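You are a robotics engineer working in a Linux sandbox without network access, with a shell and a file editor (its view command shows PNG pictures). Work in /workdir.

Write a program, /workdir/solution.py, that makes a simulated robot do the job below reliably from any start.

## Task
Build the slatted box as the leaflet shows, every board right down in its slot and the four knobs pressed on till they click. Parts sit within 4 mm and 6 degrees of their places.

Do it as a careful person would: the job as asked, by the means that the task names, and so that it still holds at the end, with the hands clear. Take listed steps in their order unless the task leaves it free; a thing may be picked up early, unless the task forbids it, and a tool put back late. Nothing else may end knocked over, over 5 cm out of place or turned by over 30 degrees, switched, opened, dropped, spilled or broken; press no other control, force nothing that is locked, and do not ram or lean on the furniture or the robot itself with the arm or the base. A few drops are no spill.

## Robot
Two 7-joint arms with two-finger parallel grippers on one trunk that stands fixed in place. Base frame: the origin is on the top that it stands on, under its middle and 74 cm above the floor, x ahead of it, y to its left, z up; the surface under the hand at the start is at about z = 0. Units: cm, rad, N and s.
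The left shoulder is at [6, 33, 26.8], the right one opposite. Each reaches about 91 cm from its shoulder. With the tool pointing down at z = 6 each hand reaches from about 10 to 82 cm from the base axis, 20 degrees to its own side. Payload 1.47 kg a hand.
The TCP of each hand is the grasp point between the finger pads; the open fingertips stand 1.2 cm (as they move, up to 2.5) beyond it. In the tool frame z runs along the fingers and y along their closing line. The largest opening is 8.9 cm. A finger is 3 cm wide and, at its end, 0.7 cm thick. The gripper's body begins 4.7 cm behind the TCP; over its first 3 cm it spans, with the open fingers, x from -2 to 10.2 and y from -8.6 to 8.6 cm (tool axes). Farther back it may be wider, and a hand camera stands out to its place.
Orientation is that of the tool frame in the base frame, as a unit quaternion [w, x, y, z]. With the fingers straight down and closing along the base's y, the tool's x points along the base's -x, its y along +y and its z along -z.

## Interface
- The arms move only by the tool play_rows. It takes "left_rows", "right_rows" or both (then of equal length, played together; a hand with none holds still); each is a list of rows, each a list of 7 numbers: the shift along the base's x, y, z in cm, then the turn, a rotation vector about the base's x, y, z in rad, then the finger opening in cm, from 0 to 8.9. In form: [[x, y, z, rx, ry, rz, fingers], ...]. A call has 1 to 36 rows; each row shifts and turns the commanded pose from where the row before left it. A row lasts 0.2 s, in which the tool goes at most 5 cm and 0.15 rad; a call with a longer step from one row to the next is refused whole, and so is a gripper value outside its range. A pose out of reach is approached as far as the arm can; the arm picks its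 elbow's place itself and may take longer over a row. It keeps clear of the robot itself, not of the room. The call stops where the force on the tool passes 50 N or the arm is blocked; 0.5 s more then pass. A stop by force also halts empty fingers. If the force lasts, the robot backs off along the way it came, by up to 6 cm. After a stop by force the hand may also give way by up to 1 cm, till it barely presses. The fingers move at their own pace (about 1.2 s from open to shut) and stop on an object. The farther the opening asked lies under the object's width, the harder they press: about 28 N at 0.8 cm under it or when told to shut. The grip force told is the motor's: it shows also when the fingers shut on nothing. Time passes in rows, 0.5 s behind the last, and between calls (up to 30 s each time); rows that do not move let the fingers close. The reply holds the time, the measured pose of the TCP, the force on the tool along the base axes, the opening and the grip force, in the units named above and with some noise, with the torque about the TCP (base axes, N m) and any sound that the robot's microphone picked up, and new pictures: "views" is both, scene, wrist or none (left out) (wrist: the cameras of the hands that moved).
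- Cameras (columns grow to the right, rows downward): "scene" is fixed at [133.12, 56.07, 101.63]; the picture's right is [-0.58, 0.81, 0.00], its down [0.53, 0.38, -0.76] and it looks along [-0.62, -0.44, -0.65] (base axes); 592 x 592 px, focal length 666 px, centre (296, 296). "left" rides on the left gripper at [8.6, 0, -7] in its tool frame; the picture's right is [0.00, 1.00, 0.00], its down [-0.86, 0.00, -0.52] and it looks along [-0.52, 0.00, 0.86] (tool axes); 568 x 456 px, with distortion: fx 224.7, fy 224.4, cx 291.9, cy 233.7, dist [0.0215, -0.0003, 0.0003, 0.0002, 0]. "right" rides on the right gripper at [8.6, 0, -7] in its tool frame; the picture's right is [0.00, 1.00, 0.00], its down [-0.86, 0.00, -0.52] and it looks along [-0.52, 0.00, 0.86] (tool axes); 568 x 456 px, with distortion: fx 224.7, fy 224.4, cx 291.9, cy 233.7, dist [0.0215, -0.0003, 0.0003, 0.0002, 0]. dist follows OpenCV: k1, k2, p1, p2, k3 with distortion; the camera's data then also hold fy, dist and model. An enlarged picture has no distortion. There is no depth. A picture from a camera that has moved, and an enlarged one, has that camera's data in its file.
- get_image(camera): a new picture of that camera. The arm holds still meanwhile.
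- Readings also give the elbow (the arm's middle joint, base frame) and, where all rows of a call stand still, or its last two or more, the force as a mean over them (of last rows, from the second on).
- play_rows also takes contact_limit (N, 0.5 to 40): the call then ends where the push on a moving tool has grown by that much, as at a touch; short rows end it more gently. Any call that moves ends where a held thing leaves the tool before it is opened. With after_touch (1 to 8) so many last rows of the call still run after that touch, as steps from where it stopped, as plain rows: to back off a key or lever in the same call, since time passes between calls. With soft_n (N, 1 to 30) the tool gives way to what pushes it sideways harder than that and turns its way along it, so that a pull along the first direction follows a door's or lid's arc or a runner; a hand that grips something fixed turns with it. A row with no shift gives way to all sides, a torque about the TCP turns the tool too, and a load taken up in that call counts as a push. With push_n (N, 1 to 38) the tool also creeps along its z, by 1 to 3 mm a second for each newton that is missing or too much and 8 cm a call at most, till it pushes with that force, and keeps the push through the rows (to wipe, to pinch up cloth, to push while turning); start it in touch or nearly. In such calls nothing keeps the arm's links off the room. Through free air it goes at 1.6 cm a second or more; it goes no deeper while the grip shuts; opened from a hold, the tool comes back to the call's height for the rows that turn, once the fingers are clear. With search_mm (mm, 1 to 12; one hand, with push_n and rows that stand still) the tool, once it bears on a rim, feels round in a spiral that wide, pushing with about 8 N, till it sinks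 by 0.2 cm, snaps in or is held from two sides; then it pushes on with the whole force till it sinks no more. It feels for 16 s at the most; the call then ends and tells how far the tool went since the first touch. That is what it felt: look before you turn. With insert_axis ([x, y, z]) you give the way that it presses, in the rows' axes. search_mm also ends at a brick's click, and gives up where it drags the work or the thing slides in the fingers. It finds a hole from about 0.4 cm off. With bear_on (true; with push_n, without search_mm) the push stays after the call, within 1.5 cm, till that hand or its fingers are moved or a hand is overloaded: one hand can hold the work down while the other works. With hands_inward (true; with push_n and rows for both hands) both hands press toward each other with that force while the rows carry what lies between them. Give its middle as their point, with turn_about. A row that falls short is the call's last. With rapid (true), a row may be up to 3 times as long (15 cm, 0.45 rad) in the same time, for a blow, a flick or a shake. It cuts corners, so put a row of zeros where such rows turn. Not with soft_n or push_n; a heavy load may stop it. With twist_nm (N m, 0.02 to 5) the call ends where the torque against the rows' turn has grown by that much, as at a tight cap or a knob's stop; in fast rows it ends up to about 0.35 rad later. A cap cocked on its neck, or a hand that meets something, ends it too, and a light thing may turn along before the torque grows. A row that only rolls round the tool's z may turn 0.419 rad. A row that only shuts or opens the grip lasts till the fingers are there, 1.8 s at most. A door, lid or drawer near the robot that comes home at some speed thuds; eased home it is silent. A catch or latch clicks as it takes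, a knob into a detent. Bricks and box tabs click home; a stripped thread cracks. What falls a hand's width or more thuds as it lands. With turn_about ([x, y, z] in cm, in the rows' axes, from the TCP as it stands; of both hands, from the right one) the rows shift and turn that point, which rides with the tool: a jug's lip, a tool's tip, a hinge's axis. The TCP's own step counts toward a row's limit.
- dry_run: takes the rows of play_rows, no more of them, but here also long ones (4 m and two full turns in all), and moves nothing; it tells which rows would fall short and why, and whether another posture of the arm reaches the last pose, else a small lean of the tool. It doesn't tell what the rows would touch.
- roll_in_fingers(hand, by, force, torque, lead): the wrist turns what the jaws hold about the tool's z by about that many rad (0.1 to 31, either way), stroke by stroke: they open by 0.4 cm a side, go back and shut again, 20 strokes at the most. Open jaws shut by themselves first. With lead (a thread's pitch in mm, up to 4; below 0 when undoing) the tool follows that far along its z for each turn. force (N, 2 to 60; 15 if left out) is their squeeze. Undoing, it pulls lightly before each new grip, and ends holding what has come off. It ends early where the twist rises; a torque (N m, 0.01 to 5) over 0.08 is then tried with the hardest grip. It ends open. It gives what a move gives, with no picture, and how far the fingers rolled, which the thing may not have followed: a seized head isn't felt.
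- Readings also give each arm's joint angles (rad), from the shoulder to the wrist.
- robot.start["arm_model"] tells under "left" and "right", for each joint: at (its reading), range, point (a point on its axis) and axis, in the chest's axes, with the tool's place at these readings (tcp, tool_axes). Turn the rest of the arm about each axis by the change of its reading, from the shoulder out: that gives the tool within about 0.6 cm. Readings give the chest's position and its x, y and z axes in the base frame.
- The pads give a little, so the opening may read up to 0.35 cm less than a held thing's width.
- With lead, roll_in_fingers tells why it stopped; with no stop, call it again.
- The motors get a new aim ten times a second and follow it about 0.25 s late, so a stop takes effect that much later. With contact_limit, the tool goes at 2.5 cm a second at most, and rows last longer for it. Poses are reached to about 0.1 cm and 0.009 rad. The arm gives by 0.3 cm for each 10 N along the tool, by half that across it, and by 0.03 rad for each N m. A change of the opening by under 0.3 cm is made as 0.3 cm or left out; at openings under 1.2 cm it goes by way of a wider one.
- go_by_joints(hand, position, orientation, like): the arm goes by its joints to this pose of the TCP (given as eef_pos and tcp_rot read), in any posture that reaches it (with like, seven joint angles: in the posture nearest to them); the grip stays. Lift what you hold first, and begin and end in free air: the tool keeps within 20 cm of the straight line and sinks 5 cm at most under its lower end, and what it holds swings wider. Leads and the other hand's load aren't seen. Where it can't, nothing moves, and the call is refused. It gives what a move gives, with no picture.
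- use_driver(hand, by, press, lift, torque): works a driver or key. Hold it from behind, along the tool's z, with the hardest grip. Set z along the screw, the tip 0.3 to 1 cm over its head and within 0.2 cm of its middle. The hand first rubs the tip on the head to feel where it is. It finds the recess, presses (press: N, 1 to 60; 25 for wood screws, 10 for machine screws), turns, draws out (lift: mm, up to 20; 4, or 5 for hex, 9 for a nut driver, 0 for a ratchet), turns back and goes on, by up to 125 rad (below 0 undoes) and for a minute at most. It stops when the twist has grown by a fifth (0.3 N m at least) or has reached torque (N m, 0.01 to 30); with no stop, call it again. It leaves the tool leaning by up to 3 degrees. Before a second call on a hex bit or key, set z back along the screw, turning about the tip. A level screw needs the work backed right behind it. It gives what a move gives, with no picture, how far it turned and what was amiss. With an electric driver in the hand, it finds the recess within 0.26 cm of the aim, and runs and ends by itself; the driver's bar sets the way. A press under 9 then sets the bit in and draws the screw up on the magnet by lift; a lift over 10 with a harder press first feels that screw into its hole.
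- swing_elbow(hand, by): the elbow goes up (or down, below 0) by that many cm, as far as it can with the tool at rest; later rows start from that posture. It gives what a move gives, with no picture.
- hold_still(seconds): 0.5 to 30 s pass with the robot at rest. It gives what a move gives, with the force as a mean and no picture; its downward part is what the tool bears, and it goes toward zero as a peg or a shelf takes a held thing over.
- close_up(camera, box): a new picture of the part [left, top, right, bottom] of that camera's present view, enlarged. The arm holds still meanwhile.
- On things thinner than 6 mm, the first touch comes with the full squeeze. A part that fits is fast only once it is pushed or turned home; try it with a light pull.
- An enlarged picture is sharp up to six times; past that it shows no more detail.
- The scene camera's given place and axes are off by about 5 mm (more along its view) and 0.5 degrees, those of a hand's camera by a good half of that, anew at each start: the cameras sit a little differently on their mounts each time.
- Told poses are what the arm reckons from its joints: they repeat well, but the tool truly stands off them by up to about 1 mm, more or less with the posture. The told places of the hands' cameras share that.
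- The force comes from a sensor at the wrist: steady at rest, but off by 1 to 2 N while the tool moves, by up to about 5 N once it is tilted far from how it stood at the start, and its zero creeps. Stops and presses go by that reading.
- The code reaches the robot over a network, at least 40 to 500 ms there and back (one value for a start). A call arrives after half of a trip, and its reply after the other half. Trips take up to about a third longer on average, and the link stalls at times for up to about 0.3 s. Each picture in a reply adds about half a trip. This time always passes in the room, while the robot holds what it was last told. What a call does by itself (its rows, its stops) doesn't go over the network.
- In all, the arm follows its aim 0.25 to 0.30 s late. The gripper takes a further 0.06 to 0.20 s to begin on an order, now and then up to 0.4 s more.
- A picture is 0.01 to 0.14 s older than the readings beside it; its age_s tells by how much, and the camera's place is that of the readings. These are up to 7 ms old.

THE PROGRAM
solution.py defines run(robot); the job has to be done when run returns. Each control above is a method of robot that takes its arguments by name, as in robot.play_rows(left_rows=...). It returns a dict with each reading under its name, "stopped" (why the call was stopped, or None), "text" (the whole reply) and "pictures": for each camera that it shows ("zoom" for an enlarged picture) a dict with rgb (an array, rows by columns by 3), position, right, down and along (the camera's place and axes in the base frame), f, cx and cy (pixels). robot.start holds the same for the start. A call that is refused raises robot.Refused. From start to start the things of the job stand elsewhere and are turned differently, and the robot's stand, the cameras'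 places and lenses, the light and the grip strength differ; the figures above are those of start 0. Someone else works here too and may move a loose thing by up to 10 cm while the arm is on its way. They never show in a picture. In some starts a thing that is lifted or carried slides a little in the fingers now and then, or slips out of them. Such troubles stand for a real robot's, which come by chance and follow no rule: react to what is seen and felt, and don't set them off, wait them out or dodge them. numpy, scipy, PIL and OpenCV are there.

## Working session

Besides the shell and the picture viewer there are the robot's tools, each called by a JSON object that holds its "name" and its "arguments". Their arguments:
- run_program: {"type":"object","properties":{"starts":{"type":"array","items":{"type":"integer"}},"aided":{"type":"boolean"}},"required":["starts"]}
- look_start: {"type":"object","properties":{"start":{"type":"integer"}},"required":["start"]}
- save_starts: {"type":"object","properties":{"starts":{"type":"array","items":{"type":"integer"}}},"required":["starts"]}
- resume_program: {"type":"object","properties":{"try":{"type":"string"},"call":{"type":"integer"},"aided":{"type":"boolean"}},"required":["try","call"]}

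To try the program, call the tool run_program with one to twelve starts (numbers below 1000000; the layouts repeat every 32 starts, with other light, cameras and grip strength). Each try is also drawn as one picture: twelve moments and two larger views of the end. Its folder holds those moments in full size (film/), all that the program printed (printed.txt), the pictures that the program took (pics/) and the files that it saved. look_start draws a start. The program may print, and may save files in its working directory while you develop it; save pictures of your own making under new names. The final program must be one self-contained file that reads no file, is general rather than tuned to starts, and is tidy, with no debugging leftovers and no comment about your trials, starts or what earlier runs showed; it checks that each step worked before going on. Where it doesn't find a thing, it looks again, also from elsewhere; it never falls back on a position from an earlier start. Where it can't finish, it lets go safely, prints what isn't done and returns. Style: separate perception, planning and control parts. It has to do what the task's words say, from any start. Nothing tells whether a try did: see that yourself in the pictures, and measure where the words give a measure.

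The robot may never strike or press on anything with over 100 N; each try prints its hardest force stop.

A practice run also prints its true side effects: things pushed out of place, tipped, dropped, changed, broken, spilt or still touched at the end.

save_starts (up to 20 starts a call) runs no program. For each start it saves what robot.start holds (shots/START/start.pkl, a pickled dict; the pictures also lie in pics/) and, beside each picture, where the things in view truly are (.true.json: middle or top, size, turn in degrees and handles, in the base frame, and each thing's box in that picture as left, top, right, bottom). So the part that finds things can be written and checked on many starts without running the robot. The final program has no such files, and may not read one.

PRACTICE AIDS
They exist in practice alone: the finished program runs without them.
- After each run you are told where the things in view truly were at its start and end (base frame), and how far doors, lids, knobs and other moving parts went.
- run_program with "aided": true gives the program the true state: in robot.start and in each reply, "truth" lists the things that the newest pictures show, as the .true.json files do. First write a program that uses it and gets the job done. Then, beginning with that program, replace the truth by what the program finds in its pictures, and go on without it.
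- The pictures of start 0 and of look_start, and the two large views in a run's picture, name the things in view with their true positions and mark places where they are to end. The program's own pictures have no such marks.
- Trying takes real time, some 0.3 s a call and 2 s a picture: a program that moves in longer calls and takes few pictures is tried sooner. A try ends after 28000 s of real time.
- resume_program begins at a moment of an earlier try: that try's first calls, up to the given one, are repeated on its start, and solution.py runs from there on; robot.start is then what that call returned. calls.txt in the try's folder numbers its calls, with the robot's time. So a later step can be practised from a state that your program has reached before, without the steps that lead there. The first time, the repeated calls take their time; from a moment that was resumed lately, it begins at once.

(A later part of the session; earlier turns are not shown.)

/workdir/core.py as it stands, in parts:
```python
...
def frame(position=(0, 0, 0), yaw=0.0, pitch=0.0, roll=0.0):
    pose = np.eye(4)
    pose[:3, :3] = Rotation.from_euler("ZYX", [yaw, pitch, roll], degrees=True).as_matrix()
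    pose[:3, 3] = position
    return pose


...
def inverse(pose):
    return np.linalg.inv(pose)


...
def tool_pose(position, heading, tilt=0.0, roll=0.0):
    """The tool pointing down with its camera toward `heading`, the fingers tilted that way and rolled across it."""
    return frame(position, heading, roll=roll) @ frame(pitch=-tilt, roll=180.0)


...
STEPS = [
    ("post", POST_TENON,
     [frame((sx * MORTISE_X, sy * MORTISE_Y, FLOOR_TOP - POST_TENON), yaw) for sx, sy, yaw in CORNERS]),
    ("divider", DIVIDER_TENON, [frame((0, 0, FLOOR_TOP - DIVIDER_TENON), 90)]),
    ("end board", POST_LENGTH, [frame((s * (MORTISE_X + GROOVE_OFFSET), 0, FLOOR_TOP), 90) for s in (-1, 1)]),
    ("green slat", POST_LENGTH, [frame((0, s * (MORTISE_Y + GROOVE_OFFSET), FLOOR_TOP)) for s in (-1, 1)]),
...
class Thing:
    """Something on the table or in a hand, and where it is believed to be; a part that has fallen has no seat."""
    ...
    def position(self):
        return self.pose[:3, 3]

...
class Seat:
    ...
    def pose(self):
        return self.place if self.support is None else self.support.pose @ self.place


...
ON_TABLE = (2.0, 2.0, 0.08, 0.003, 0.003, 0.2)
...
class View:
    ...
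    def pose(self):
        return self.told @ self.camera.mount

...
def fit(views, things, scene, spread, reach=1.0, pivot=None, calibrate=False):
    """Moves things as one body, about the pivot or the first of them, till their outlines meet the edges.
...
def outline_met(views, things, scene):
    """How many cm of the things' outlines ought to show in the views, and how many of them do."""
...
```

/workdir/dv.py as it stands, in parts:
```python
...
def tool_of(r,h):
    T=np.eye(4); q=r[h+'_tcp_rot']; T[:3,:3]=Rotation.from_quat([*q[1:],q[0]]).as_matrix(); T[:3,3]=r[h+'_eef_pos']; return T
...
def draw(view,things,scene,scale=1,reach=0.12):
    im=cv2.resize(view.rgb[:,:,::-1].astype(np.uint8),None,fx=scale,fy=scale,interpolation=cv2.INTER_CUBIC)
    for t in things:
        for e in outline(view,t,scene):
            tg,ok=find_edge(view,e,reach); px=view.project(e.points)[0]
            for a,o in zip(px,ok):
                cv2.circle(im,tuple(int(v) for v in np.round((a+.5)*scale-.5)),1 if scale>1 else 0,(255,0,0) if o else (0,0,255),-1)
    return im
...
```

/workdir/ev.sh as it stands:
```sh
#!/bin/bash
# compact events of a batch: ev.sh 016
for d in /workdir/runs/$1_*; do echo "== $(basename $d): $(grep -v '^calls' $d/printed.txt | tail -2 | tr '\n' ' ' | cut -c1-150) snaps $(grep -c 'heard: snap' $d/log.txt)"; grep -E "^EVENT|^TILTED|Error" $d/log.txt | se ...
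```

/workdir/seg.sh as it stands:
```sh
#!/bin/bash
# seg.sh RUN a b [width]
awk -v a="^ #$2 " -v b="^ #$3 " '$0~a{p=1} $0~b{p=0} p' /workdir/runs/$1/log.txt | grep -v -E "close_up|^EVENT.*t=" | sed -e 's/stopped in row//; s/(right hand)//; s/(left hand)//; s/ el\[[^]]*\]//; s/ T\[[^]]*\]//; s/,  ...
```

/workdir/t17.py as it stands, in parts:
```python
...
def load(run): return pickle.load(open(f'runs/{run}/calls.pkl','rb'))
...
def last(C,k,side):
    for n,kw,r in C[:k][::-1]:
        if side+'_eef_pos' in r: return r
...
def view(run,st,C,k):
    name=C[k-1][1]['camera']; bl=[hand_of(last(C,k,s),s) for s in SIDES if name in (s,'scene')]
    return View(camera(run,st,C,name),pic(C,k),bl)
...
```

{"name": "run_program", "arguments": {"starts": [64,65,66,67,68,69,70,71,72,73,74,75], "aided": true}}

```text
start 64: the program ran to its end; ended at 2003 s after 872 calls; force stops 0; side effects: none; picture: runs/020_start64/film.png
truly, at the start (base frame, cm): mortised floor board middle [59.5, -13.8, 0.9], turned 0.0 degrees; corner post middle [49.9, 32.6, 6.8], turned -177.0 degrees; corner post middle [49.6, 38.8, 6.8], turned 93.0 degrees; corner post middle [43.4, 38.4, 6.8], turned -177.0 degrees; corner post middle [43.7, 32.2, 6.8], turned -87.0 degrees; side slat middle [57.7, -37.5, 2.8], turned 75.0 degrees; side slat middle [65.8, -39.6, 2.8], turned 75.0 degrees; side slat middle [61.7, -38.6, 2.8], turned 75.0 degrees; side slat middle [53.6, -36.4, 2.8], turned 75.0 degrees; end board middle [58.9, 16.7, 5.4], turned 176.0 degrees; end board middle [59.5, 25.3, 5.4], turned 176.0 degrees; divider board middle [59.2, 21.0, 5.4], turned 176.0 degrees; post knob middle [46.6, -43.2, 1.2], turned -106.0 degrees; post knob middle [45.3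, -36.4, 1.2], turned 110.0 degrees; post knob middle [44.0, -25.6, 1.2], turned 63.0 degrees; post knob middle [37.4, -10.3, 1.2], turned -71.0 degrees
truly, at the end (base frame, cm): mortised floor board middle [59.5, -13.8, 0.9], turned 0.0 degrees; corner post middle [70.3, -7.7, 6.4], turned 180.0 degrees; corner post middle [70.2, -20.1, 6.4], turned 89.0 degrees; corner post middle [48.8, -20.0, 6.4], turned 0.0 degrees; corner post middle [48.9, -7.6, 6.4], turned -89.0 degrees; side slat middle [59.6, -7.4, 4.1], turned 0.0 degrees; side slat middle [59.5, -20.3, 4.1], turned 0.0 degrees; side slat middle [59.5, -20.3, 8.7], turned 0.0 degrees; side slat middle [59.5, -7.4, 8.7], turned 0.0 degrees; end board middle [70.5, -13.9, 6.4], turned -90.0 degrees; end board middle [48.5, -13.8, 6.4], turned 90.0 degrees; divider board middle [59.5, -13.8, 5.2], turned 90.0 degrees; post knob middle [48.3, -43.8, 1.2], turned -104.0 degrees; post knob middle [45.3, -36.4, 1.2], turned 109.0 degrees; post knob middle [70.3, -7.7, 12.4], turned 61.0 degrees; post knob middle [70.2, -20.1, 12.4], turned -89.0 degrees
Can't go on: too many attempts at a knob.
Not done: knob, 2 of 4.
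calls 872 real 2953 cpu 509

start 65: the program ran to its end; ended at 737 s after 327 calls; force stops 0; side effects: none; picture: runs/020_start65/film.png
truly, at the start (base frame, cm): mortised floor board middle [50.0, -1.4, 0.9], turned 89.0 degrees; corner post middle [62.5, 35.3, 6.8], turned -151.0 degrees; corner post middle [59.5, 40.8, 6.8], turned 119.0 degrees; corner post middle [54.1, 37.8, 6.8], turned -151.0 degrees; corner post middle [57.0, 32.3, 6.8], turned -61.0 degrees; side slat middle [60.1, -27.6, 2.8], turned 80.0 degrees; side slat middle [68.4, -29.1, 2.8], turned 80.0 degrees; side slat middle [64.3, -28.3, 2.8], turned 80.0 degrees; side slat middle [56.0, -26.8, 2.8], turned 80.0 degrees; end board middle [57.1, 17.3, 5.4], turned -177.0 degrees; end board middle [56.6, 25.9, 5.4], turned -177.0 degrees; divider board middle [56.9, 21.6, 5.4], turned -177.0 degrees; post knob middle [37.5, -48.4, 1.2], turned 86.0 degrees; post knob middle [44.0, -40.0, 1.2], turned -4.0 degrees; post knob middle [50.0, -36.8, 1.2], turned -86.0 degrees; post knob middle [49.5, -21.3, 1.2], turned -113.0 degrees
truly, at the end (base frame, cm): mortised floor board middle [50.0, -1.4, 0.9], turned 89.0 degrees; corner post middle [56.4, 9.2, 6.4], turned 179.0 degrees; corner post middle [43.7, -12.0, 6.4], turned -1.0 degrees; corner post middle [56.1, -12.2, 6.4], turned 89.0 degrees; corner post middle [44.0, 9.4, 6.4], turned -91.0 degrees; side slat middle [56.5, -1.5, 4.1], turned 89.0 degrees; side slat middle [43.6, -1.4, 4.1], turned -91.0 degrees; side slat middle [56.5, -1.5, 8.7], turned 89.0 degrees; side slat middle [43.6, -1.3, 8.7], turned 89.0 degrees; end board middle [50.2, 9.5, 6.4], turned 179.0 degrees; end board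 middle [50.0, -12.4, 6.4], turned 179.0 degrees; divider board middle [50.0, -1.4, 5.2], turned 179.0 degrees; post knob middle [44.0, 9.4, 12.4], turned 150.0 degrees; post knob middle [56.1, -12.2, 12.4], turned 31.0 degrees; post knob middle [43.7, -12.0, 12.4], turned -45.0 degrees; post knob middle [56.4, 9.2, 12.4], turned -87.0 degrees
calls 327 real 1153 cpu 126

start 66: the program ran to its end; ended at 864 s after 406 calls; force stops 0; side effects: none; picture: runs/020_start66/film.png
truly, at the start (base frame, cm): mortised floor board middle [56.9, 1.5, 0.9], turned -45.0 degrees; corner post middle [61.8, 41.7, 6.8], turned -155.0 degrees; corner post middle [59.1, 47.3, 6.8], turned 115.0 degrees; corner post middle [53.5, 44.7, 6.8], turned -155.0 degrees; corner post middle [56.2, 39.1, 6.8], turned -65.0 degrees; side slat middle [54.4, -30.4, 2.8], turned 68.0 degrees; side slat middle [62.2, -33.6, 2.8], turned 68.0 degrees; side slat middle [58.3, -32.0, 2.8], turned 68.0 degrees; side slat middle [50.5, -28.8, 2.8], turned 68.0 degrees; end board middle [45.6, 22.7, 5.4], turned -178.0 degrees; end board middle [45.3, 31.3, 5.4], turned -178.0 degrees; divider board middle [45.4, 27.0, 5.4], turned -178.0 degrees; post knob middle [27.6, -34.3, 1.2], turned -103.0 degrees; post knob middle [34.3, -29.7, 1.2], turned -121.0 degrees; post knob middle [38.7, -20.9, 1.2], turned 76.0 degrees; post knob middle [34.3, -10.5, 1.2], turned 78.0 degrees
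truly, at the end (base frame, cm): mortised floor board middle [56.9, 1.5, 0.9], turned -45.0 degrees; corner post middle [53.6, 13.4, 6.4], turned -135.0 degrees; corner post middle [60.1, -10.4, 6.4], turned 45.0 degrees; corner post middle [68.9, -1.6, 6.4], turned 136.0 degrees; corner post middle [44.9, 4.6, 6.4], turned -45.0 degrees; side slat middle [61.4, 6.1, 4.1], turned -45.0 degrees; side slat middle [52.3, -3.1, 4.1], turned -45.0 degrees; side slat middle [52.3, -3.1, 8.7], turned -45.0 degrees; side slat middle [61.5, 6.0, 8.7], turned -45.0 degrees; end board middle [64.8, -6.2, 6.4], turned -134.0 degrees; end board middle [49.1, 9.3, 6.4], turned -135.0 degrees; divider board middle [56.9, 1.5, 5.2], turned -134.0 degrees; post knob middle [60.1, -10.4, 12.4], turned -86.0 degrees; post knob middle [68.9, -1.6, 12.4], turned -88.0 degrees; post knob middle [44.9, 4.6, 12.4], turned 98.0 degrees; post knob middle [53.6, 13.4, 12.4], turned 100.0 degrees
calls 406 real 1350 cpu 139

start 67: the program ran to its end; ended at 871 s after 397 calls; force stops 0; side effects: none; picture: runs/020_start67/film.png
truly, at the start (base frame, cm): mortised floor board middle [55.9, -4.5, 0.9], turned -178.0 degrees; corner post middle [43.9, 33.7, 6.8], turned 167.0 degrees; corner post middle [45.3, 39.8, 6.8], turned 77.0 degrees; corner post middle [39.2, 41.2, 6.8], turned 167.0 degrees; corner post middle [37.8, 35.1, 6.8], turned -103.0 degrees; side slat middle [57.5, -32.7, 2.8], turned 88.0 degrees; side slat middle [65.9, -33.0, 2.8], turned 88.0 degrees; side slat middle [61.7, -32.9, 2.8], turned 88.0 degrees; side slat middle [53.3, -32.5, 2.8], turned 88.0 degrees; end board middle [51.5, 17.9, 5.4], turned -165.0 degrees; end board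 middle [49.3, 26.3, 5.4], turned -165.0 degrees; divider board middle [50.4, 22.1, 5.4], turned -165.0 degrees; post knob middle [22.7, -29.0, 1.2], turned 96.0 degrees; post knob middle [42.9, -33.0, 1.2], turned 130.0 degrees; post knob middle [41.8, -18.6, 1.2], turned -82.0 degrees; post knob middle [47.8, -23.7, 1.2], turned 137.0 degrees
truly, at the end (base frame, cm): mortised floor board middle [55.9, -4.5, 0.9], turned -179.0 degrees; corner post middle [66.8, -10.4, 6.4], turned 91.0 degrees; corner post middle [45.4, -11.0, 6.4], turned 2.0 degrees; corner post middle [66.5, 2.0, 6.4], turned -179.0 degrees; corner post middle [45.1, 1.4, 6.4], turned -88.0 degrees; side slat middle [55.7, 2.0, 4.1], turned 1.0 degrees; side slat middle [56.1, -10.9, 4.1], turned 2.0 degrees; side slat middle [56.2, -10.9, 8.7], turned 2.0 degrees; side slat middle [55.8, 2.1, 8.7], turned 1.0 degrees; end board middle [66.9, -4.2, 6.4], turned -88.0 degrees; end board middle [44.9, -4.8, 6.4], turned 91.0 degrees; divider board middle [55.9, -4.5, 5.2], turned 91.0 degrees; post knob middle [45.1, 1.4, 12.4], turned -101.0 degrees; post knob middle [66.8, -10.4, 12.4], turned 147.0 degrees; post knob middle [66.5, 2.0, 12.4], turned -35.0 degrees; post knob middle [45.4, -11.0, 12.4], turned 146.0 degrees
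Not sure that the cream slat at [56.  2.] is right in its place.
calls 397 real 1370 cpu 183

start 68: the program ran to its end; ended at 1339 s after 672 calls; force stops 0; side effects: sc knob0 is still touched; picture: runs/020_start68/film.png
truly, at the start (base frame, cm): mortised floor board middle [55.8, -2.8, 0.9], turned 87.0 degrees; corner post middle [51.1, 34.8, 6.8], turned -159.0 degrees; corner post middle [48.9, 40.6, 6.8], turned 111.0 degrees; corner post middle [43.1, 38.4, 6.8], turned -159.0 degrees; corner post middle [45.3, 32.6, 6.8], turned -69.0 degrees; side slat middle [51.6, -37.2, 2.8], turned 58.0 degrees; side slat middle [58.7, -41.6, 2.8], turned 58.0 degrees; side slat middle [55.1, -39.4, 2.8], turned 58.0 degrees; side slat middle [48.0, -34.9, 2.8], turned 58.0 degrees; end board middle [49.0, 16.2, 5.4], turned -162.0 degrees; end board middle [46.4, 24.4, 5.4], turned -162.0 degrees; divider board middle [47.7, 20.3, 5.4], turned -162.0 degrees; post knob middle [33.6, -44.4, 1.2], turned -81.0 degrees; post knob middle [34.0, -24.5, 1.2], turned 126.0 degrees; post knob middle [38.7, -31.6, 1.2], turned -13.0 degrees; post knob middle [37.4, -12.9, 1.2], turned -141.0 degrees
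truly, at the end (base frame, cm): mortised floor board middle [55.8, -2.8, 0.9], turned 87.0 degrees; corner post middle [50.2, 8.3, 6.4], turned -93.0 degrees; corner post middle [61.4, -13.8, 6.4], turned 87.0 degrees; corner post middle [62.6, 7.6, 6.4], turned 177.0 degrees; corner post middle [49.0, -13.1, 6.4], turned -3.0 degrees; side slat middle [62.3, -3.2, 4.1], turned 87.0 degrees; side slat middle [49.3, -2.4, 4.1], turned 87.0 degrees; side slat middle [49.3, -2.4, 8.7], turned 87.0 degrees; side slat middle [62.3, -3.1, 8.7], turned 87.0 degrees; end board middle [55.3, -13.7, 6.4], turned 177.0 degrees; end board middle [56.5, 8.2, 6.4], turned 177.0 degrees; divider board middle [55.8, -2.8, 5.2], turned 177.0 degrees; post knob middle [36.3, -50.0, 34.8], turned -145.0 degrees; post knob middle [50.2, 8.3, 12.4], turned -172.0 degrees; post knob middle [61.4, -13.8, 12.4], turned -7.0 degrees; post knob middle [62.6, 7.6, 12.4], turned -114.0 degrees
Can't go on: a knob has fallen and can't be found.
Not done: knob, 1 of 4.
calls 672 real 2076 cpu 171

start 69: the program ran to its end; ended at 1059 s after 460 calls; force stops 0; side effects: none; picture: runs/020_start69/film.png
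truly, at the start (base frame, cm): mortised floor board middle [50.1, -7.5, 0.9], turned 89.0 degrees; corner post middle [54.6, 25.3, 6.8], turned 170.0 degrees; corner post middle [55.6, 31.4, 6.8], turned 80.0 degrees; corner post middle [49.5, 32.4, 6.8], turned 170.0 degrees; corner post middle [48.5, 26.3, 6.8], turned -100.0 degrees; side slat middle [56.1, -39.6, 2.8], turned 93.0 degrees; side slat middle [64.5, -39.3, 2.8], turned 93.0 degrees; side slat middle [60.3, -39.5, 2.8], turned 93.0 degrees; side slat middle [51.9, -39.8, 2.8], turned 93.0 degrees; end board middle [44.5, 10.8, 5.4], turned 180.0 degrees; end board middle [44.6, 19.4, 5.4], turned 180.0 degrees; divider board middle [44.6, 15.1, 5.4], turned 180.0 degrees; post knob middle [31.9, -59.0, 1.2], turned 145.0 degrees; post knob middle [39.6, -39.3, 1.2], turned -156.0 degrees; post knob middle [23.1, -27.5, 1.2], turned -146.0 degrees; post knob middle [34.3, -25.9, 1.2], turned -9.0 degrees
truly, at the end (base frame, cm): mortised floor board middle [50.0, -7.5, 0.9], turned 89.0 degrees; corner post middle [56.0, -18.2, 6.4], turned 89.0 degrees; corner post middle [43.6, -18.0, 6.4], turned -1.0 degrees; corner post middle [56.4, 3.1, 6.4], turned 179.0 degrees; corner post middle [44.0, 3.3, 6.4], turned -91.0 degrees; side slat middle [56.5, -7.6, 4.1], turned -91.0 degrees; side slat middle [43.6, -7.3, 4.1], turned -91.0 degrees; side slat middle [43.6, -7.4, 8.7], turned -91.0 degrees; side slat middle [56.6, -7.6, 8.7], turned -91.0 degrees; end board middle [49.8, -18.4, 6.4], turned 179.0 degrees; end board middle [50.3, 3.5, 6.4], turned 179.0 degrees; divider board middle [50.0, -7.5, 5.2], turned 179.0 degrees; post knob middle [43.6, -18.0, 12.4], turned -162.0 degrees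; post knob middle [56.0, -18.2, 12.4], turned -124.0 degrees; post knob middle [44.0, 3.3, 12.4], turned -106.0 degrees; post knob middle [56.4, 3.1, 12.4], turned 5.0 degrees
calls 460 real 1544 cpu 161

start 70: the program ran to its end; ended at 780 s after 348 calls; force stops 0; side effects: none; picture: runs/020_start70/film.png
truly, at the start (base frame, cm): mortised floor board middle [57.0, -5.2, 0.9], turned 105.0 degrees; corner post middle [57.3, 32.9, 6.8], turned -173.0 degrees; corner post middle [56.6, 39.0, 6.8], turned 97.0 degrees; corner post middle [50.4, 38.3, 6.8], turned -173.0 degrees; corner post middle [51.2, 32.1, 6.8], turned -83.0 degrees; side slat middle [61.4, -36.0, 2.8], turned 72.0 degrees; side slat middle [69.4, -38.6, 2.8], turned 72.0 degrees; side slat middle [65.4, -37.3, 2.8], turned 72.0 degrees; side slat middle [57.4, -34.7, 2.8], turned 72.0 degrees; end board middle [45.5, 16.8, 5.4], turned -153.0 degrees; end board middle [41.6, 24.4, 5.4], turned -153.0 degrees; divider board middle [43.6, 20.6, 5.4], turned -153.0 degrees; post knob middle [23.7, -32.9, 1.2], turned -74.0 degrees; post knob middle [41.8, -33.0, 1.2], turned -157.0 degrees; post knob middle [40.5, -26.4, 1.2], turned 173.0 degrees; post knob middle [39.4, -12.7, 1.2], turned -76.0 degrees
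truly, at the end (base frame, cm): mortised floor board middle [57.0, -5.2, 0.9], turned 105.0 degrees; corner post middle [60.4, 6.7, 6.4], turned -165.0 degrees; corner post middle [53.7, -17.1, 6.4], turned 15.0 degrees; corner post middle [65.7, -14.0, 6.4], turned 105.0 degrees; corner post middle [48.3, 3.6, 6.4], turned -75.0 degrees; side slat middle [63.3, -3.6, 4.1], turned -75.0 degrees; side slat middle [50.8, -6.8, 4.1], turned -75.0 degrees; side slat middle [50.8, -6.8, 8.7], turned 104.0 degrees; side slat middle [63.4, -3.6, 8.7], turned -75.0 degrees; end board middle [59.9, -15.8, 6.4], turned -165.0 degrees; end board middle [54.4, 5.5, 6.4], turned -166.0 degrees; divider board middle [57.0, -5.2, 5.2], turned -165.0 degrees; post knob middle [53.7, -17.1, 12.4], turned -57.0 degrees; post knob middle [48.3, 3.6, 12.4], turned -106.0 degrees; post knob middle [65.7, -14.0, 12.4], turned 176.0 degrees; post knob middle [60.4, 6.7, 12.4], turned -59.0 degrees
calls 348 real 1212 cpu 136

start 71: the program ran to its end; ended at 743 s after 358 calls; force stops 0; side effects: none; picture: runs/020_start71/film.png
truly, at the start (base frame, cm): mortised floor board middle [55.8, -7.0, 0.9], turned -27.0 degrees; corner post middle [61.1, 34.9, 6.8], turned 165.0 degrees; corner post middle [62.7, 40.9, 6.8], turned 75.0 degrees; corner post middle [56.7, 42.5, 6.8], turned 165.0 degrees; corner post middle [55.1, 36.5, 6.8], turned -105.0 degrees; side slat middle [57.0, -35.4, 2.8], turned 104.0 degrees; side slat middle [65.1, -33.4, 2.8], turned 104.0 degrees; side slat middle [61.1, -34.4, 2.8], turned 104.0 degrees; side slat middle [52.9, -36.4, 2.8], turned 104.0 degrees; end board middle [62.5, 17.7, 5.4], turned -168.0 degrees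; end board middle [60.7, 26.1, 5.4], turned -168.0 degrees; divider board middle [61.6, 21.9, 5.4], turned -168.0 degrees; post knob middle [30.7, -28.6, 1.2], turned -152.0 degrees; post knob middle [33.5, -40.6, 1.2], turned 7.0 degrees; post knob middle [41.9, -27.6, 1.2], turned -61.0 degrees; post knob middle [35.5, -18.4, 1.2], turned 175.0 degrees
truly, at the end (base frame, cm): mortised floor board middle [55.8, -7.0, 0.9], turned -27.0 degrees; corner post middle [68.2, -6.4, 6.4], turned 153.0 degrees; corner post middle [62.5, -17.4, 6.4], turned 63.0 degrees; corner post middle [43.4, -7.6, 6.4], turned -27.0 degrees; corner post middle [49.1, 3.4, 6.4], turned -117.0 degrees; side slat middle [58.7, -1.2, 4.1], turned 153.0 degrees; side slat middle [52.8, -12.8, 4.1], turned 153.0 degrees; side slat middle [52.7, -12.7, 8.7], turned 153.0 degrees; side slat middle [58.8, -1.3, 8.7], turned 153.0 degrees; end board middle [65.6, -12.0, 6.4], turned -118.0 degrees; end board middle [46.0, -1.9, 6.4], turned 63.0 degrees; divider board middle [55.8, -7.0, 5.2], turned 63.0 degrees; post knob middle [62.5, -17.4, 12.4], turned 156.0 degrees; post knob middle [68.2, -6.4, 12.4], turned 41.0 degrees; post knob middle [43.4, -7.6, 12.4], turned -40.0 degrees; post knob middle [49.1, 3.4, 12.4], turned -163.0 degrees
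calls 358 real 1212 cpu 120

start 72: the program ran to its end; ended at 835 s after 391 calls; force stops 0; side effects: none; picture: runs/020_start72/film.png
truly, at the start (base frame, cm): mortised floor board middle [54.1, -17.9, 0.9], turned 102.0 degrees; corner post middle [59.7, 24.5, 6.8], turned -162.0 degrees; corner post middle [57.8, 30.4, 6.8], turned 108.0 degrees; corner post middle [51.9, 28.5, 6.8], turned -162.0 degrees; corner post middle [53.8, 22.6, 6.8], turned -72.0 degrees; side slat middle [59.8, -46.5, 2.8], turned 63.0 degrees; side slat middle [67.2, -50.4, 2.8], turned 63.0 degrees; side slat middle [63.5, -48.4, 2.8], turned 63.0 degrees; side slat middle [56.0, -44.6, 2.8], turned 63.0 degrees; end board middle [47.8, 2.6, 5.4], turned -153.0 degrees; end board middle [43.9, 10.3, 5.4], turned -153.0 degrees; divider board middle [45.8, 6.4, 5.4], turned -153.0 degrees; post knob middle [45.5, -47.7, 1.2], turned 59.0 degrees; post knob middle [44.9, -39.6, 1.2], turned -145.0 degrees; post knob middle [23.3, -31.7, 1.2], turned 120.0 degrees; post knob middle [37.5, -25.5, 1.2], turned -10.0 degrees
truly, at the end (base frame, cm): mortised floor board middle [54.1, -17.9, 0.9], turned 102.0 degrees; corner post middle [45.8, -8.7, 6.4], turned -77.0 degrees; corner post middle [62.5, -27.0, 6.4], turned 103.0 degrees; corner post middle [57.9, -6.1, 6.4], turned -168.0 degrees; corner post middle [50.4, -29.6, 6.4], turned 12.0 degrees; side slat middle [60.6, -16.5, 4.1], turned 102.0 degrees; side slat middle [47.8, -19.3, 4.1], turned -78.0 degrees; side slat middle [47.8, -19.3, 8.7], turned -78.0 degrees; side slat middle [60.5, -16.5, 8.7], turned -78.0 degrees; end board middle [51.8, -7.2, 6.4], turned -168.0 degrees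; end board middle [56.5, -28.6, 6.4], turned -168.0 degrees; divider board middle [54.1, -17.8, 5.2], turned -168.0 degrees; post knob middle [62.5, -27.0, 12.4], turned 161.0 degrees; post knob middle [50.4, -29.6, 12.4], turned -134.0 degrees; post knob middle [57.9, -6.1, 12.4], turned -108.0 degrees; post knob middle [45.8, -8.7, 12.4], turned -5.0 degrees
calls 391 real 1369 cpu 150

start 73: the program ran to its end; ended at 772 s after 337 calls; force stops 0; side effects: none; picture: runs/020_start73/film.png
truly, at the start (base frame, cm): mortised floor board middle [51.2, -4.8, 0.9], turned 165.0 degrees; corner post middle [58.2, 31.6, 6.8], turned 174.0 degrees; corner post middle [58.9, 37.8, 6.8], turned 84.0 degrees; corner post middle [52.7, 38.5, 6.8], turned 174.0 degrees; corner post middle [52.1, 32.3, 6.8], turned -96.0 degrees; side slat middle [57.3, -37.4, 2.8], turned 96.0 degrees; side slat middle [65.7, -36.5, 2.8], turned 96.0 degrees; side slat middle [61.5, -37.0, 2.8], turned 96.0 degrees; side slat middle [53.1, -37.9, 2.8], turned 96.0 degrees; end board middle [43.8, 14.0, 5.4], turned -175.0 degrees; end board middle [43.0, 22.6, 5.4], turned -175.0 degrees; divider board middle [43.4, 18.3, 5.4], turned -175.0 degrees; post knob middle [37.6, -43.6, 1.2], turned 86.0 degrees; post knob middle [46.1, -35.0, 1.2], turned -7.0 degrees; post knob middle [34.7, -36.0, 1.2], turned 141.0 degrees; post knob middle [40.1, -22.5, 1.2], turned -167.0 degrees
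truly, at the end (base frame, cm): mortised floor board middle [51.2, -4.8, 0.9], turned 164.0 degrees; corner post middle [63.2, -1.7, 6.4], turned 164.0 degrees; corner post middle [59.8, -13.6, 6.4], turned 74.0 degrees; corner post middle [39.2, -7.9, 6.4], turned -16.0 degrees; corner post middle [42.5, 4.0, 6.4], turned -105.0 degrees; side slat middle [52.9, 1.5, 4.1], turned 164.0 degrees; side slat middle [49.4, -11.0, 4.1], turned 164.0 degrees; side slat middle [49.3, -11.0, 8.7], turned 164.0 degrees; side slat middle [52.9, 1.5, 8.7], turned 165.0 degrees; end board middle [61.8, -7.7, 6.4], turned -106.0 degrees; end board middle [40.6, -1.9, 6.4], turned 75.0 degrees; divider board middle [51.2, -4.8, 5.2], turned 75.0 degrees; post knob middle [42.5, 4.0, 12.4], turned 145.0 degrees; post knob middle [63.2, -1.7, 12.4], turned 29.0 degrees; post knob middle [39.2, -7.9, 12.4], turned -174.0 degrees; post knob middle [59.8, -13.6, 12.4], turned -165.0 degrees
calls 337 real 1179 cpu 121

start 74: the program ran to its end; ended at 2071 s after 903 calls; force stops 0; side effects: none; picture: runs/020_start74/film.png
truly, at the start (base frame, cm): mortised floor board middle [55.3, 0.7, 0.9], turned 135.0 degrees; corner post middle [43.2, 35.2, 6.8], turned -157.0 degrees; corner post middle [40.7, 40.9, 6.8], turned 113.0 degrees; corner post middle [35.0, 38.5, 6.8], turned -157.0 degrees; corner post middle [37.5, 32.8, 6.8], turned -67.0 degrees; side slat middle [57.1, -32.1, 2.8], turned 104.0 degrees; side slat middle [65.2, -30.1, 2.8], turned 104.0 degrees; side slat middle [61.2, -31.1, 2.8], turned 104.0 degrees; side slat middle [53.0, -33.1, 2.8], turned 104.0 degrees; end board middle [60.3, 22.7, 5.4], turned -169.0 degrees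; end board middle [58.7, 31.1, 5.4], turned -169.0 degrees; divider board middle [59.5, 26.9, 5.4], turned -169.0 degrees; post knob middle [35.0, -39.7, 1.2], turned 113.0 degrees; post knob middle [43.2, -22.0, 1.2], turned -110.0 degrees; post knob middle [46.3, -31.1, 1.2], turned -1.0 degrees; post knob middle [36.5, -21.7, 1.2], turned 118.0 degrees
truly, at the end (base frame, cm): mortised floor board middle [55.3, 0.7, 0.9], turned 135.0 degrees; corner post middle [52.1, 12.7, 6.4], turned -135.0 degrees; corner post middle [58.5, -11.2, 6.4], turned 45.0 degrees; corner post middle [67.3, -2.4, 6.4], turned 135.0 degrees; corner post middle [43.3, 3.9, 6.4], turned -44.0 degrees; side slat middle [59.9, 5.4, 4.1], turned 135.0 degrees; side slat middle [50.7, -3.8, 4.1], turned 135.0 degrees; side slat middle [50.7, -3.8, 8.7], turned -45.0 degrees; side slat middle [59.9, 5.3, 8.7], turned 135.0 degrees; end board middle [47.6, 8.6, 6.4], turned -135.0 degrees; end board middle [63.1, -6.9, 6.4], turned -135.0 degrees; divider board middle [55.3, 0.7, 5.2], turned -135.0 degrees; post knob middle [52.1, 12.7, 12.4], turned -179.0 degrees; post knob middle [43.3, 3.9, 12.4], turned -89.0 degrees; post knob middle [58.5, -11.2, 12.4], turned 32.0 degrees; post knob middle [67.3, -2.4, 12.4], turned 130.0 degrees
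calls 903 real 2930 cpu 505

start 75: the program ran to its end; ended at 952 s after 448 calls; force stops 0; side effects: none; picture: runs/020_start75/film.png
truly, at the start (base frame, cm): mortised floor board middle [58.6, -13.1, 0.9], turned 77.0 degrees; corner post middle [64.1, 23.4, 6.8], turned 155.0 degrees; corner post middle [66.7, 29.0, 6.8], turned 65.0 degrees; corner post middle [61.1, 31.7, 6.8], turned 155.0 degrees; corner post middle [58.5, 26.1, 6.8], turned -115.0 degrees; side slat middle [58.9, -42.3, 2.8], turned 79.0 degrees; side slat middle [67.2, -43.9, 2.8], turned 79.0 degrees; side slat middle [63.1, -43.1, 2.8], turned 79.0 degrees; side slat middle [54.8, -41.6, 2.8], turned 79.0 degrees; end board middle [52.3, 5.5, 5.4], turned 180.0 degrees; end board middle [52.4, 14.1, 5.4], turned 180.0 degrees; divider board middle [52.3, 9.8, 5.4], turned 180.0 degrees; post knob middle [38.6, -58.2, 1.2], turned 118.0 degrees; post knob middle [45.0, -36.8, 1.2], turned 169.0 degrees; post knob middle [41.1, -41.7, 1.2], turned 173.0 degrees; post knob middle [42.9, -28.4, 1.2], turned 123.0 degrees
truly, at the end (base frame, cm): mortised floor board middle [58.6, -13.1, 0.9], turned 76.0 degrees; corner post middle [50.1, -22.0, 6.4], turned -15.0 degrees; corner post middle [55.1, -1.2, 6.4], turned -104.0 degrees; corner post middle [62.1, -24.9, 6.4], turned 76.0 degrees; corner post middle [67.2, -4.1, 6.4], turned 166.0 degrees; side slat middle [64.9, -14.6, 4.1], turned 76.0 degrees; side slat middle [52.4, -11.5, 4.1], turned 76.0 degrees; side slat middle [52.4, -11.6, 8.7], turned 76.0 degrees; side slat middle [64.9, -14.6, 8.7], turned 76.0 degrees; end board middle [61.3, -2.4, 6.4], turned 166.0 degrees; end board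 middle [56.1, -23.8, 6.4], turned 166.0 degrees; divider board middle [58.6, -13.1, 5.2], turned 167.0 degrees; post knob middle [62.1, -24.9, 12.4], turned 147.0 degrees; post knob middle [55.1, -1.2, 12.4], turned 131.0 degrees; post knob middle [67.2, -4.1, 12.4], turned -140.0 degrees; post knob middle [50.1, -22.0, 12.4], turned 125.0 degrees
calls 448 real 1516 cpu 156
```

```bash
cd /workdir; ./ev.sh 020 110 16
```

```text
== 020_start64: Can't go on: too many attempts at a knob. Not done: knob, 2 of 4.  snaps 2
#162 lower divider short 1.09;#164 lower divider short 1.00;#340 track [floor] -> False;#344 search [floor] -> None;#344 put [knob] -> False;#359 track [floor] -> False;#363 search [floor] -> None;#363 put [knob] -> False;#378 track [floor] -> False;#382 search [floor] -> None;#382 put [knob] -> False;#397 track [floor] -> False;#401 search [floor] -> None;#401 put [knob] -> False;#416 track [floor] -> False;#420 search [floor] -> None;
== 020_start65:  snaps 4

== 020_start66:  snaps 4
#381 lower knob short 0.67;
== 020_start67: Not sure that the cream slat at [56.  2.] is right in its place.  snaps 4
#340 search_knobs [] -> None;#349 seize [knob] -> False;#356 find_fallen knob -> True [55.1, -20.8, 1.2] lean 0  ERR(own axes) [-0.03, 0.09, -0.05] yaw 0.0 tilt 0/0.0;#363 find_fallen knob -> True [55.2, -20.7, 1.2] lean 0  ERR(own axes) [-0.02, -0.02, -0.05] yaw 0.0 tilt 0/0.;#374 lower knob short 0.67;#377 lower knob short 0.73;#394 misfit [cream slat] -> inf;
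== 020_start68: Can't go on: a knob has fallen and can't be found. Not done: knob, 1 of 4.  snaps 3
#99 t=208 [50.21, 8.34, 14.15] (left hand): the held thing left the tool;TILTED #102 corner post [55.4, 9.3, 3.1] -77.0 90;TILTED #105 corner post [55.4, 9.3, 3.1] -77.0 90;TILTED #106 corner post [55.4, 9.3, 3.1] -77.0 90;#106 misfit [post] -> inf;#106 find_fallen post -> True [55.4, 9.3, 3.2] lean 90  ERR(own axes) [0.05, -0.08, 0.01] yaw -0.1 tilt 90/90.;TILTED #109 corner post [55.4, 9.3, 3.1] -77.0 90;TILTED #112 corner post [55.4, 9.3, 3.1] -77.0 90;TILTED #113 corner post [55.4, 9.3, 3.1] -77.0 90;#113 find_fallen post -> True [55.4, 9.2, 3.2] lean 90  ERR(own axes) [0.07, 0.07, -0.0] yaw 36.8 tilt 90/89.8;rescue right post rims True tilt 20 roll -0 grasp [1.7, -0.0, 4.4] -> ([0.0, 0.0, 9.4], 0) [49.0, 41.0, 1.0] c;TILTED #119 corner post [55.4, 9.3, 3.1] -77.0 90;TILTED #120 corner post [55.4, 9.3, 3.1] -77.0 90;TILTED #130 corner post [47.9, -0.4, 25.6] -30.0 55;TILTED #131 corner post [47.9, -0.4, 25.6] -30.0 55;TILTED #132 corner post [47.9, -0.4, 25.6] -30.0 55;
== 020_start69:  snaps 4
#43 lower post short 1.88;#44 lower post short 1.87;#44 insert [post] -> False;#45 t=113 [56.31, -18.24, 19.01] (left hand): the held thing left the tool;TILTED #52 corner post [57.2, -25.3, 1.9] -94.0 97;TILTED #55 corner post [57.2, -25.3, 1.9] -94.0 97;TILTED #56 corner post [57.2, -25.3, 1.9] -94.0 97;#56 misfit [post] -> inf;#56 find_fallen post -> True [57.2, -25.4, 1.8] lean 96  ERR(own axes) [-0.06, -0.03, 0.1] yaw -0.2 tilt 97/96;TILTED #59 corner post [57.2, -25.3, 1.9] -94.0 97;TILTED #62 corner post [57.2, -25.3, 1.9] -94.0 97;TILTED #63 corner post [57.2, -25.3, 1.9] -94.0 97;#63 find_fallen post -> True [57.2, -25.4, 1.9] lean 97  ERR(own axes) [-0.01, -0.0, 0.1] yaw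 -89.3 tilt 97/97;rescue right post rims True tilt 7 roll 0 grasp [-0.0, -1.3, 2.9] -> ([0.0, 0.0, 9.4], 0) [56.0, 32.0, 1.0] co;TILTED #65 corner post [57.2, -25.3, 1.9] -94.0 97;TILTED #66 corner post [57.2, -25.3, 1.9] -94.0 97;
== 020_start70:  snaps 4

== 020_start71:  snaps 4
#105 lower post short 1.14;#107 lower post short 1.17;#255 misfit [cream slat] -> 0.43;#263 press_down [cream slat] -> -0.29;#317 lower knob short 0.66;
== 020_start72:  snaps 4
#76 t=182 [51.91, 28.56, 24.56] heard: thud;#76 t=182 [51.91, 28.56, 24.56] (left hand): the held thing left the tool;#83 find_seated [post, post] -> True;#302 lower knob short 0.49;#337 search_knobs [] -> None;
== 020_start73:  snaps 4

== 020_start74:  snaps 4
#203 lower green slat short 1.03;#204 lower green slat short 1.01;#204 insert [green slat] -> False;#212 lower green slat short 1.03;#213 lower green slat short 1.01;#213 insert [green slat] -> False;#214 put [green slat] -> False;#238 lower green slat short 0.81;#239 lower green slat short 0.82;#239 insert [green slat] -> False;#247 lower green slat short 0.74;#248 lower green slat short 0.73;#248 insert [green slat] -> False;#249 put [green slat] -> False;#274 lower green slat short 0.70;#275 lower green slat short 0.69;
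== 020_start75:  snaps 4
#52 lower post short 1.01;#54 lower post short 1.13;#98 lower post short 0.93;#100 lower post short 1.00;#123 lower post short 1.08;#125 lower post short 1.20;#150 lower post short 0.92;#152 lower post short 1.13;#217 lower divider short 0.97;#346 lower knob short 0.61;#365 t=787 [59.2, -26.99, 18.05] heard: thud;#365 t=787 [59.2, -26.99, 18.05] (right hand): the held thing left the tool;#372 misfit [knob] -> inf;#372 find_fallen knob -> True [54.8, -28.0, 1.4] lean 113  ERR(own axes) [0.21, -0.26, 0.15] yaw 0.0 tilt 0/11;#379 find_fallen knob -> True [54.9, -27.7, 1.2] lean 0  ERR(own axes) [-0.06, 0.07, -0.05] yaw 0.0 tilt 0/0.0;
```

```bash
cd /workdir; ./seg.sh 020_start64 328 362 220; grep -n "close_up" runs/020_start64/log.txt | sed -n '/#33[0-9]\|#34[0-9]/p'
```

```text
 #328 r 13x[0.0,0.0,-3.13] g0.0 {'cl': 5} -> [70.69,-19.88,16.33] F[0.3,-0.6,0.8] op 0.00/22  11 : TOUCH
 #329 r 6x[0.0,0.0,0.0] g0.0 {'push_n': 12,'insert_axis': [0,0,-1]} -> [70.86,-19.81,16.3] F[-1.2,-0.6,11.5] op 0.00/22 
 #330 r 6x[-0.26,-0.11,0.0] g0.0 {'push_n': 20,'insert_axis': [0,0,-1]} -> [70.81,-19.83,16.18] F[-2.1,-0.1,19.8] op 0.00/22 heard: snap
 #331 r 4x[0.0,0.0,4.0] g0.0  -> [70.48,-20.04,18.49] F[0.2,0.2,0.3] op 0.00/22 
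 #332 r 3x[0.19,0.13,-0.51] g4.5  -> [70.64,-19.88,17.91] F[0.3,-0.3,0.0] op 4.51/0 
NOTE #332 press_down ['','knob','',''] -> 0.03
PLAN right knob [46.8,-43.2,-0.0] -> [48.9,-19.9,11.3] tilt 0 grasp [0.0,0.0,2.7] cost 0.0
 #333 r 12x[-23.87,-23.3,0.05] g4.5  -> [46.73,-43.25,17.91] F[0.4,-0.4,0.0] op 4.51/0 
   fit knob(1) mv [-0.02,0.03,-0.01] rot [-0.0,0.0,0.47] met 10/10=1.00 at [46.77,-43.16,-0.01] -9.4 ERR [0.16,0.07,-0.06] yaw 0.0 tilt 0/0.0
 #335 r 10x[0.01,0.06,-9.76] g4.5  -> [46.74,-43.17,8.14] F[0.1,-0.2,0.1] op 4.51/0 
 #336 r 11x[0.0,0.0,-5.5] g4.5 {'cl': 6} -> [46.76,-43.13,2.65] F[0.4,-0.5,0.3] op 4.51/0 
 #337 r 1x[0.0,0.0,0.0] g0.0  -> [46.72,-43.13,2.65] F[0.0,-0.4,0.0] op 2.88/28 
 #338 r 13x[0.0,0.0,15.3] g0.0  -> [46.74,-43.13,18.08] F[0.1,-0.6,0.1] op 2.88/28 
 #339 r 9x[2.14,23.21,-0.01] g0.0  -> [48.89,-19.93,17.98] F[0.2,-0.5,-0.3] op 2.88/28 
   fit floor(14) mv [-0.03,-0.01,0.07] rot [0.11,0.05,0.07] met 124/206=0.60 at [59.64,-13.78,0.07] 179.9 ERR [-0.14,-0.02,0.07] yaw -0.1 tilt 0/0.1
EVENT #340 track ['','floor'] -> False
 #341 l 11x[17.99,-23.01,3.96] g2.3  -> [54.05,27.01,36.09] F[0.0,0.2,-0.1] op 2.27/0 
 #343 r 8x[5.11,-7.07,18.01] g0.0  -> [54.07,-27.04,36.06] F[0.7,-0.4,0.3] op 2.88/28 
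   locate floor [(0.78,[59.8,-13.7],180),(0.69,[59.8,-13.7],0),(0.46,[70.7,-13.8],0),(0.38,[61.8,-13.8],0),(0.23,[59.7,-15.2],180),(0.17,[59.7,-11.5],-180)]
EVENT #344 search ['floor'] -> None
EVENT #344 put ['','knob',''] -> False
 #345 l 11x[-18.02,23.0,-4.04] g2.3  -> [36.03,49.99,32.05] F[0.2,0.7,0.3] op 2.27/0 
 #346 r 10x[-7.26,-16.15,-18.02] g0.0  -> [46.69,-43.17,17.94] F[0.5,-0.2,-0.4] op 2.88/28 
   fit knob(1) in hand mv [0.06,-0.01,-0.18] rot [0.01,0.88,-0.0] met 7/8=0.91 at [46.79,-43.18,15.42] -9.8 ERR [0.17,0.05,0.07] yaw 0.0 tilt 0/1.0 [[7.0,6.0],[1.0,1.0]]
 #349 r 12x[-0.03,0.01,-14.75] g0.0  -> [46.76,-43.12,3.24] F[0.2,-0.2,-0.1] op 2.88/28 
 #350 r 11x[0.0,0.0,-2.2] g0.0 {'cl': 7} -> [46.83,-43.13,2.64] F[0.1,-0.3,0.7] op 2.88/29  5 : TOUCH
 #351 r 1x[0.0,0.0,0.0] g4.5  -> [46.83,-43.13,2.63] F[0.2,-0.3,0.3] op 4.48/0 
 #352 r 10x[0.0,0.0,15.36] g4.5  -> [46.77,-43.13,18.04] F[0.6,-0.3,-0.3] op 4.48/0 
PLAN right knob [46.8,-43.2,0.0] -> [49.0,-19.9,11.1] tilt 0 grasp [0.0,0.0,2.7] cost 0.0
   fit knob(1) mv [0.06,-0.01,-0.01] rot [0.0,0.0,1.13] met 10/10=1.00 at [46.83,-43.18,-0.01] -8.8 ERR [0.24,-0.04,-0.06] yaw 0.0 tilt 0/0.0
 #354 r 10x[0.02,-0.05,-9.82] g4.5  -> [46.76,-43.12,8.14] F[0.4,-0.1,-0.5] op 4.48/0 
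 #355 r 11x[0.0,0.0,-5.5] g4.5 {'cl': 6} -> [46.75,-43.15,2.69] F[0.4,0.1,0.3] op 4.48/0 
 #356 r 1x[0.0,0.0,0.0] g0.0  -> [46.75,-43.15,2.69] F[0.4,-0.2,0.6] op 2.88/28 
 #357 r 13x[0.0,0.0,15.3] g0.0  -> [46.78,-43.16,18.07] F[0.9,-0.5,0.2] op 2.88/28 
 #358 r 9x[2.27,23.21,-0.02] g0.0  -> [48.98,-19.88,18.0] F[0.5,-0.5,-0.5] op 2.88/28 
   fit floor(14) mv [0.09,0.03,0.08] rot [0.13,0.05,-0.03] met 127/208=0.61 at [59.66,-13.78,0.08] 179.9 ERR [-0.16,-0.02,0.08] yaw -0.1 tilt 0/0.1
EVENT #359 track ['','floor'] -> False
 #360 l 11x[17.99,-23.0,3.98] g2.3  -> [54.01,26.96,36.07] F[0.0,0.1,0.0] op 2.27/0 
547: #334 close_up {'camera': 'right', 'box': [236, 140, 350, 231]}
554: #340 close_up {'camera': 'right', 'box': [70, 0, 491, 338]}
558: #342 close_up {'camera': 'left', 'box': [0, 0, 568, 456]}
560: #344 close_up {'camera': 'right', 'box': [0, 0, 568, 456]}
566: #347 close_up {'camera': 'right', 'box': [231, 235, 359, 338]}
567: #348 close_up {'camera': 'scene', 'box': [164, 100, 282, 219]}
```

```bash
cd /workdir; grep -E "^EVENT|^PLAN" runs/020_start68/log.txt | tail -22 | cut -c1-170; cat pv.py; cat t17.py; cat dv.py
```

```text
EVENT #593 lower knob short 1.14
EVENT #593 insert ['', 'knob', ''] -> False
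EVENT #594 put ['', 'knob', ''] -> False
EVENT #599 lower knob short 0.41
PLAN right knob [32.8, -36.7, 0.0] -> [49.0, -13.1, 11.3] tilt 0 grasp [0.0, 0.0, 2.7] cost 0.0
EVENT #611 lower knob short 1.25
EVENT #613 lower knob short 1.24
EVENT #616 lower knob short 1.24
EVENT #618 lower knob short 1.25
EVENT #620 lower knob short 1.27
EVENT #622 lower knob short 1.26
EVENT #625 lower knob short 1.26
EVENT #628 lower knob short 1.25
EVENT #631 lower knob short 1.25
EVENT #632 lower knob short 1.24
EVENT #632 insert ['', 'knob', ''] -> False
EVENT #633 put ['', 'knob', ''] -> False
EVENT #648 find_fallen knob -> False [32.5, -36.8, 2.5] lean 0  ERR(own axes) [-1.09, -1.58, -25.35] yaw 0.0 tilt 139/0.2 2s
EVENT #653 find_fallen knob -> False [32.5, -36.8, 2.5] lean 0  ERR(own axes) [-28.34, -23.63, -9.83] yaw 0.0 tilt 0/0.2 2s
EVENT #658 find_fallen knob -> False [32.5, -36.8, 2.5] lean 0  ERR(own axes) [-28.34, -23.63, -9.83] yaw 0.0 tilt 0/0.2 2s
EVENT #663 find_fallen knob -> False [32.5, -36.8, 2.5] lean 0  ERR(own axes) [-28.34, -23.63, -9.83] yaw 0.0 tilt 0/0.2 2s
EVENT #668 find_fallen knob -> False [32.5, -36.8, 2.5] lean 0  ERR(own axes) [-28.34, -23.63, -9.83] yaw 0.0 tilt 0/0.2 2s
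import pickle,sys,cv2,numpy as np
st,C=pickle.load(open(f'runs/{sys.argv[1]}/calls.pkl','rb'))
ims=[]
for k in sys.argv[2:]:
    im=cv2.imdecode(list(C[int(k)-1][2]['pictures'].values())[0]['rgb'],1)[:,:,::-1]; im=cv2.resize(im,(568,456)); cv2.putText(im,k,(5,25),0,.8,(0,0,255),2); ims.append(im)
n=min(3,len(ims))
while len(ims)%n: ims.append(ims[0]*0)
cv2.imwrite('pics/pv.png',np.vstack([np.hstack(ims[i:i+n]) for i in range(0,len(ims),n)]))
from dv import *
import sys,re
def load(run): return pickle.load(open(f'runs/{run}/calls.pkl','rb'))
def pic(C,k):
    p=dict(list(C[k-1][2]['pictures'].values())[0]); p['rgb']=cv2.imdecode(p['rgb'],1); return p
def last(C,k,side):
    for n,kw,r in C[:k][::-1]:
        if side+'_eef_pos' in r: return r
_cams={}
def camera(run,st,C,name):
    if (run,name) not in _cams:
        txt=open(f'runs/{run}/log.txt').read()
        m=re.findall(r'mount \[(.*?)\] \[(.*?)\]',txt) if name!='scene' else re.findall(r'align \[(.*?)\] \[(.*?)\]',txt)
        a,b=m[{'right':0,'left':-1,'scene':0}[name]]; f=lambda s:[float(v) for v in s.split(',')]
        cam=Camera(small_motion(np.r_[f(a),np.radians(f(b))]))
        k=[i for i,c in enumerate(C,1) if c[1].get('camera')==name][0]; View(cam,pic(C,k)).hue
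        _cams[run,name]=cam
    return _cams[run,name]
def view(run,st,C,k):
    name=C[k-1][1]['camera']; bl=[hand_of(last(C,k,s),s) for s in SIDES if name in (s,'scene')]
    return View(camera(run,st,C,name),pic(C,k),bl)
def crop(v,im,scale,centre,half,size=560):
    px,d=v.project(np.array(centre)); r=half*v.focal/d; x,y=(px+.5)*scale; r*=scale
    M=np.array([[size/2/r,0,size/2-x*size/2/r],[0,size/2/r,size/2-y*size/2/r]]); return cv2.warpAffine(im,M,(size,size),flags=cv2.INTER_AREA)
if __name__=='__main__':
    ims=[]
    for run,k,p in (('017_start48',298,(41.42,10.9,15.37)),('017_start48',299,(41.42,10.9,15.37)),('017_start41',336,(42.2,3.7,15.45))):
        st,C=load(run); v=view(run,st,C,k); t=Thing('knob',frame(p)); ims.append(crop(v,draw(v,[t],[t],4),4,t.position+(0,0,1),3))
    cv2.imwrite('pics/a.png',np.hstack(ims))
from core import *
import core, pickle, time
import stats
def undist(c):
    c=dict(c)
    if 'dist' in c:
        K=np.array([[c['f'],0,c['cx']-.5],[0,c['fy'],c['cy']-.5],[0,0,1]]); K2=K.copy(); K2[1,1]=c['f']
        c['rgb']=cv2.undistort(c['rgb'],K,np.array(c['dist']),None,K2)
    return c
def tool_of(r,h):
    T=np.eye(4); q=r[h+'_tcp_rot']; T[:3,:3]=Rotation.from_quat([*q[1:],q[0]]).as_matrix(); T[:3,3]=r[h+'_eef_pos']; return T
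def hand_of(r,h): return Thing('hand',tool_of(r,h),hand_shape(r[h+'_opening']))
def draw(view,things,scene,scale=1,reach=0.12):
    im=cv2.resize(view.rgb[:,:,::-1].astype(np.uint8),None,fx=scale,fy=scale,interpolation=cv2.INTER_CUBIC)
    for t in things:
        for e in outline(view,t,scene):
            tg,ok=find_edge(view,e,reach); px=view.project(e.points)[0]
            for a,o in zip(px,ok):
                cv2.circle(im,tuple(int(v) for v in np.round((a+.5)*scale-.5)),1 if scale>1 else 0,(255,0,0) if o else (0,0,255),-1)
    return im
def rack(kind):
    R={'post holder':[('post',(x,y,1.0)) for x in(-3.1,3.1) for y in(-3.1,3.1)],
       'board holder':[('end board',(0,-4.3,.8)),('divider',(0,0,.8)),('end board',(0,4.3,.8))],
       'slat holder':[('cream slat',(0,6.3,.5)),('green slat',(0,2.1,.5)),('cream slat',(0,-2.1,.5)),('green slat',(0,-6.3,.5))]}.get(kind,[])
    return [Thing(kind,frame())]+[Thing(k,frame(p)) for k,p in R]
```

```bash
cd /workdir; cat > t21.py <<'E'
from t17 import *
def box(pose,knobs=()):
    fl=Thing('floor',pose); out=[fl]
    for kind,d,places in STEPS:
        for i,p in enumerate(places):
            if kind!='knob' or i in knobs: out.append(Thing(kind,pose@p))
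    return out
if __name__=='__main__':
    run='020_start64'; st,C=load(run); v=view(run,st,C,340)
    g=box(frame((59.64,-13.78,0.07),179.9),(0,3))
    r=last(C,340,'right'); k=Thing('knob',tool_of(r,'right')@inverse(tool_pose((0,0,2.7),0)))
    fit([v],g,g+[k],ON_TABLE,1.2)
    for t in g: print(t.kind,t.position.round(1),np.round(outline_met([v],[t],g+[k]),1))
    cv2.imwrite('pics/a.png',draw(v,g,g+[k],2))
E
python t21.py
```

```text
floor [ 59.6 -13.8   0.1] [0. 0.]
post [70.4 -7.6  0.7] [0. 0.]
post [49.  -7.6  0.6] [30.6 17.5]
post [ 48.9 -20.    0.7] [23.2 16.3]
post [ 70.3 -20.    0.7] [0. 0.]
divider [ 59.6 -13.8   0.7] [22.5 19.7]
end board [ 70.6 -13.8   1.9] [0. 0.]
end board [ 48.7 -13.8   1.9] [47.8 39.3]
green slat [59.7 -7.3  1.9] [13.8 11.3]
green slat [ 59.6 -20.3   1.9] [15.4 13.4]
cream slat [59.7 -7.3  6.5] [22.5  3.3]
cream slat [ 59.6 -20.3   6.5] [30.3  4.6]
knob [70.3 -7.6 11.3] [0. 0.]
knob [ 70.3 -20.   11.3] [0. 0.]
```

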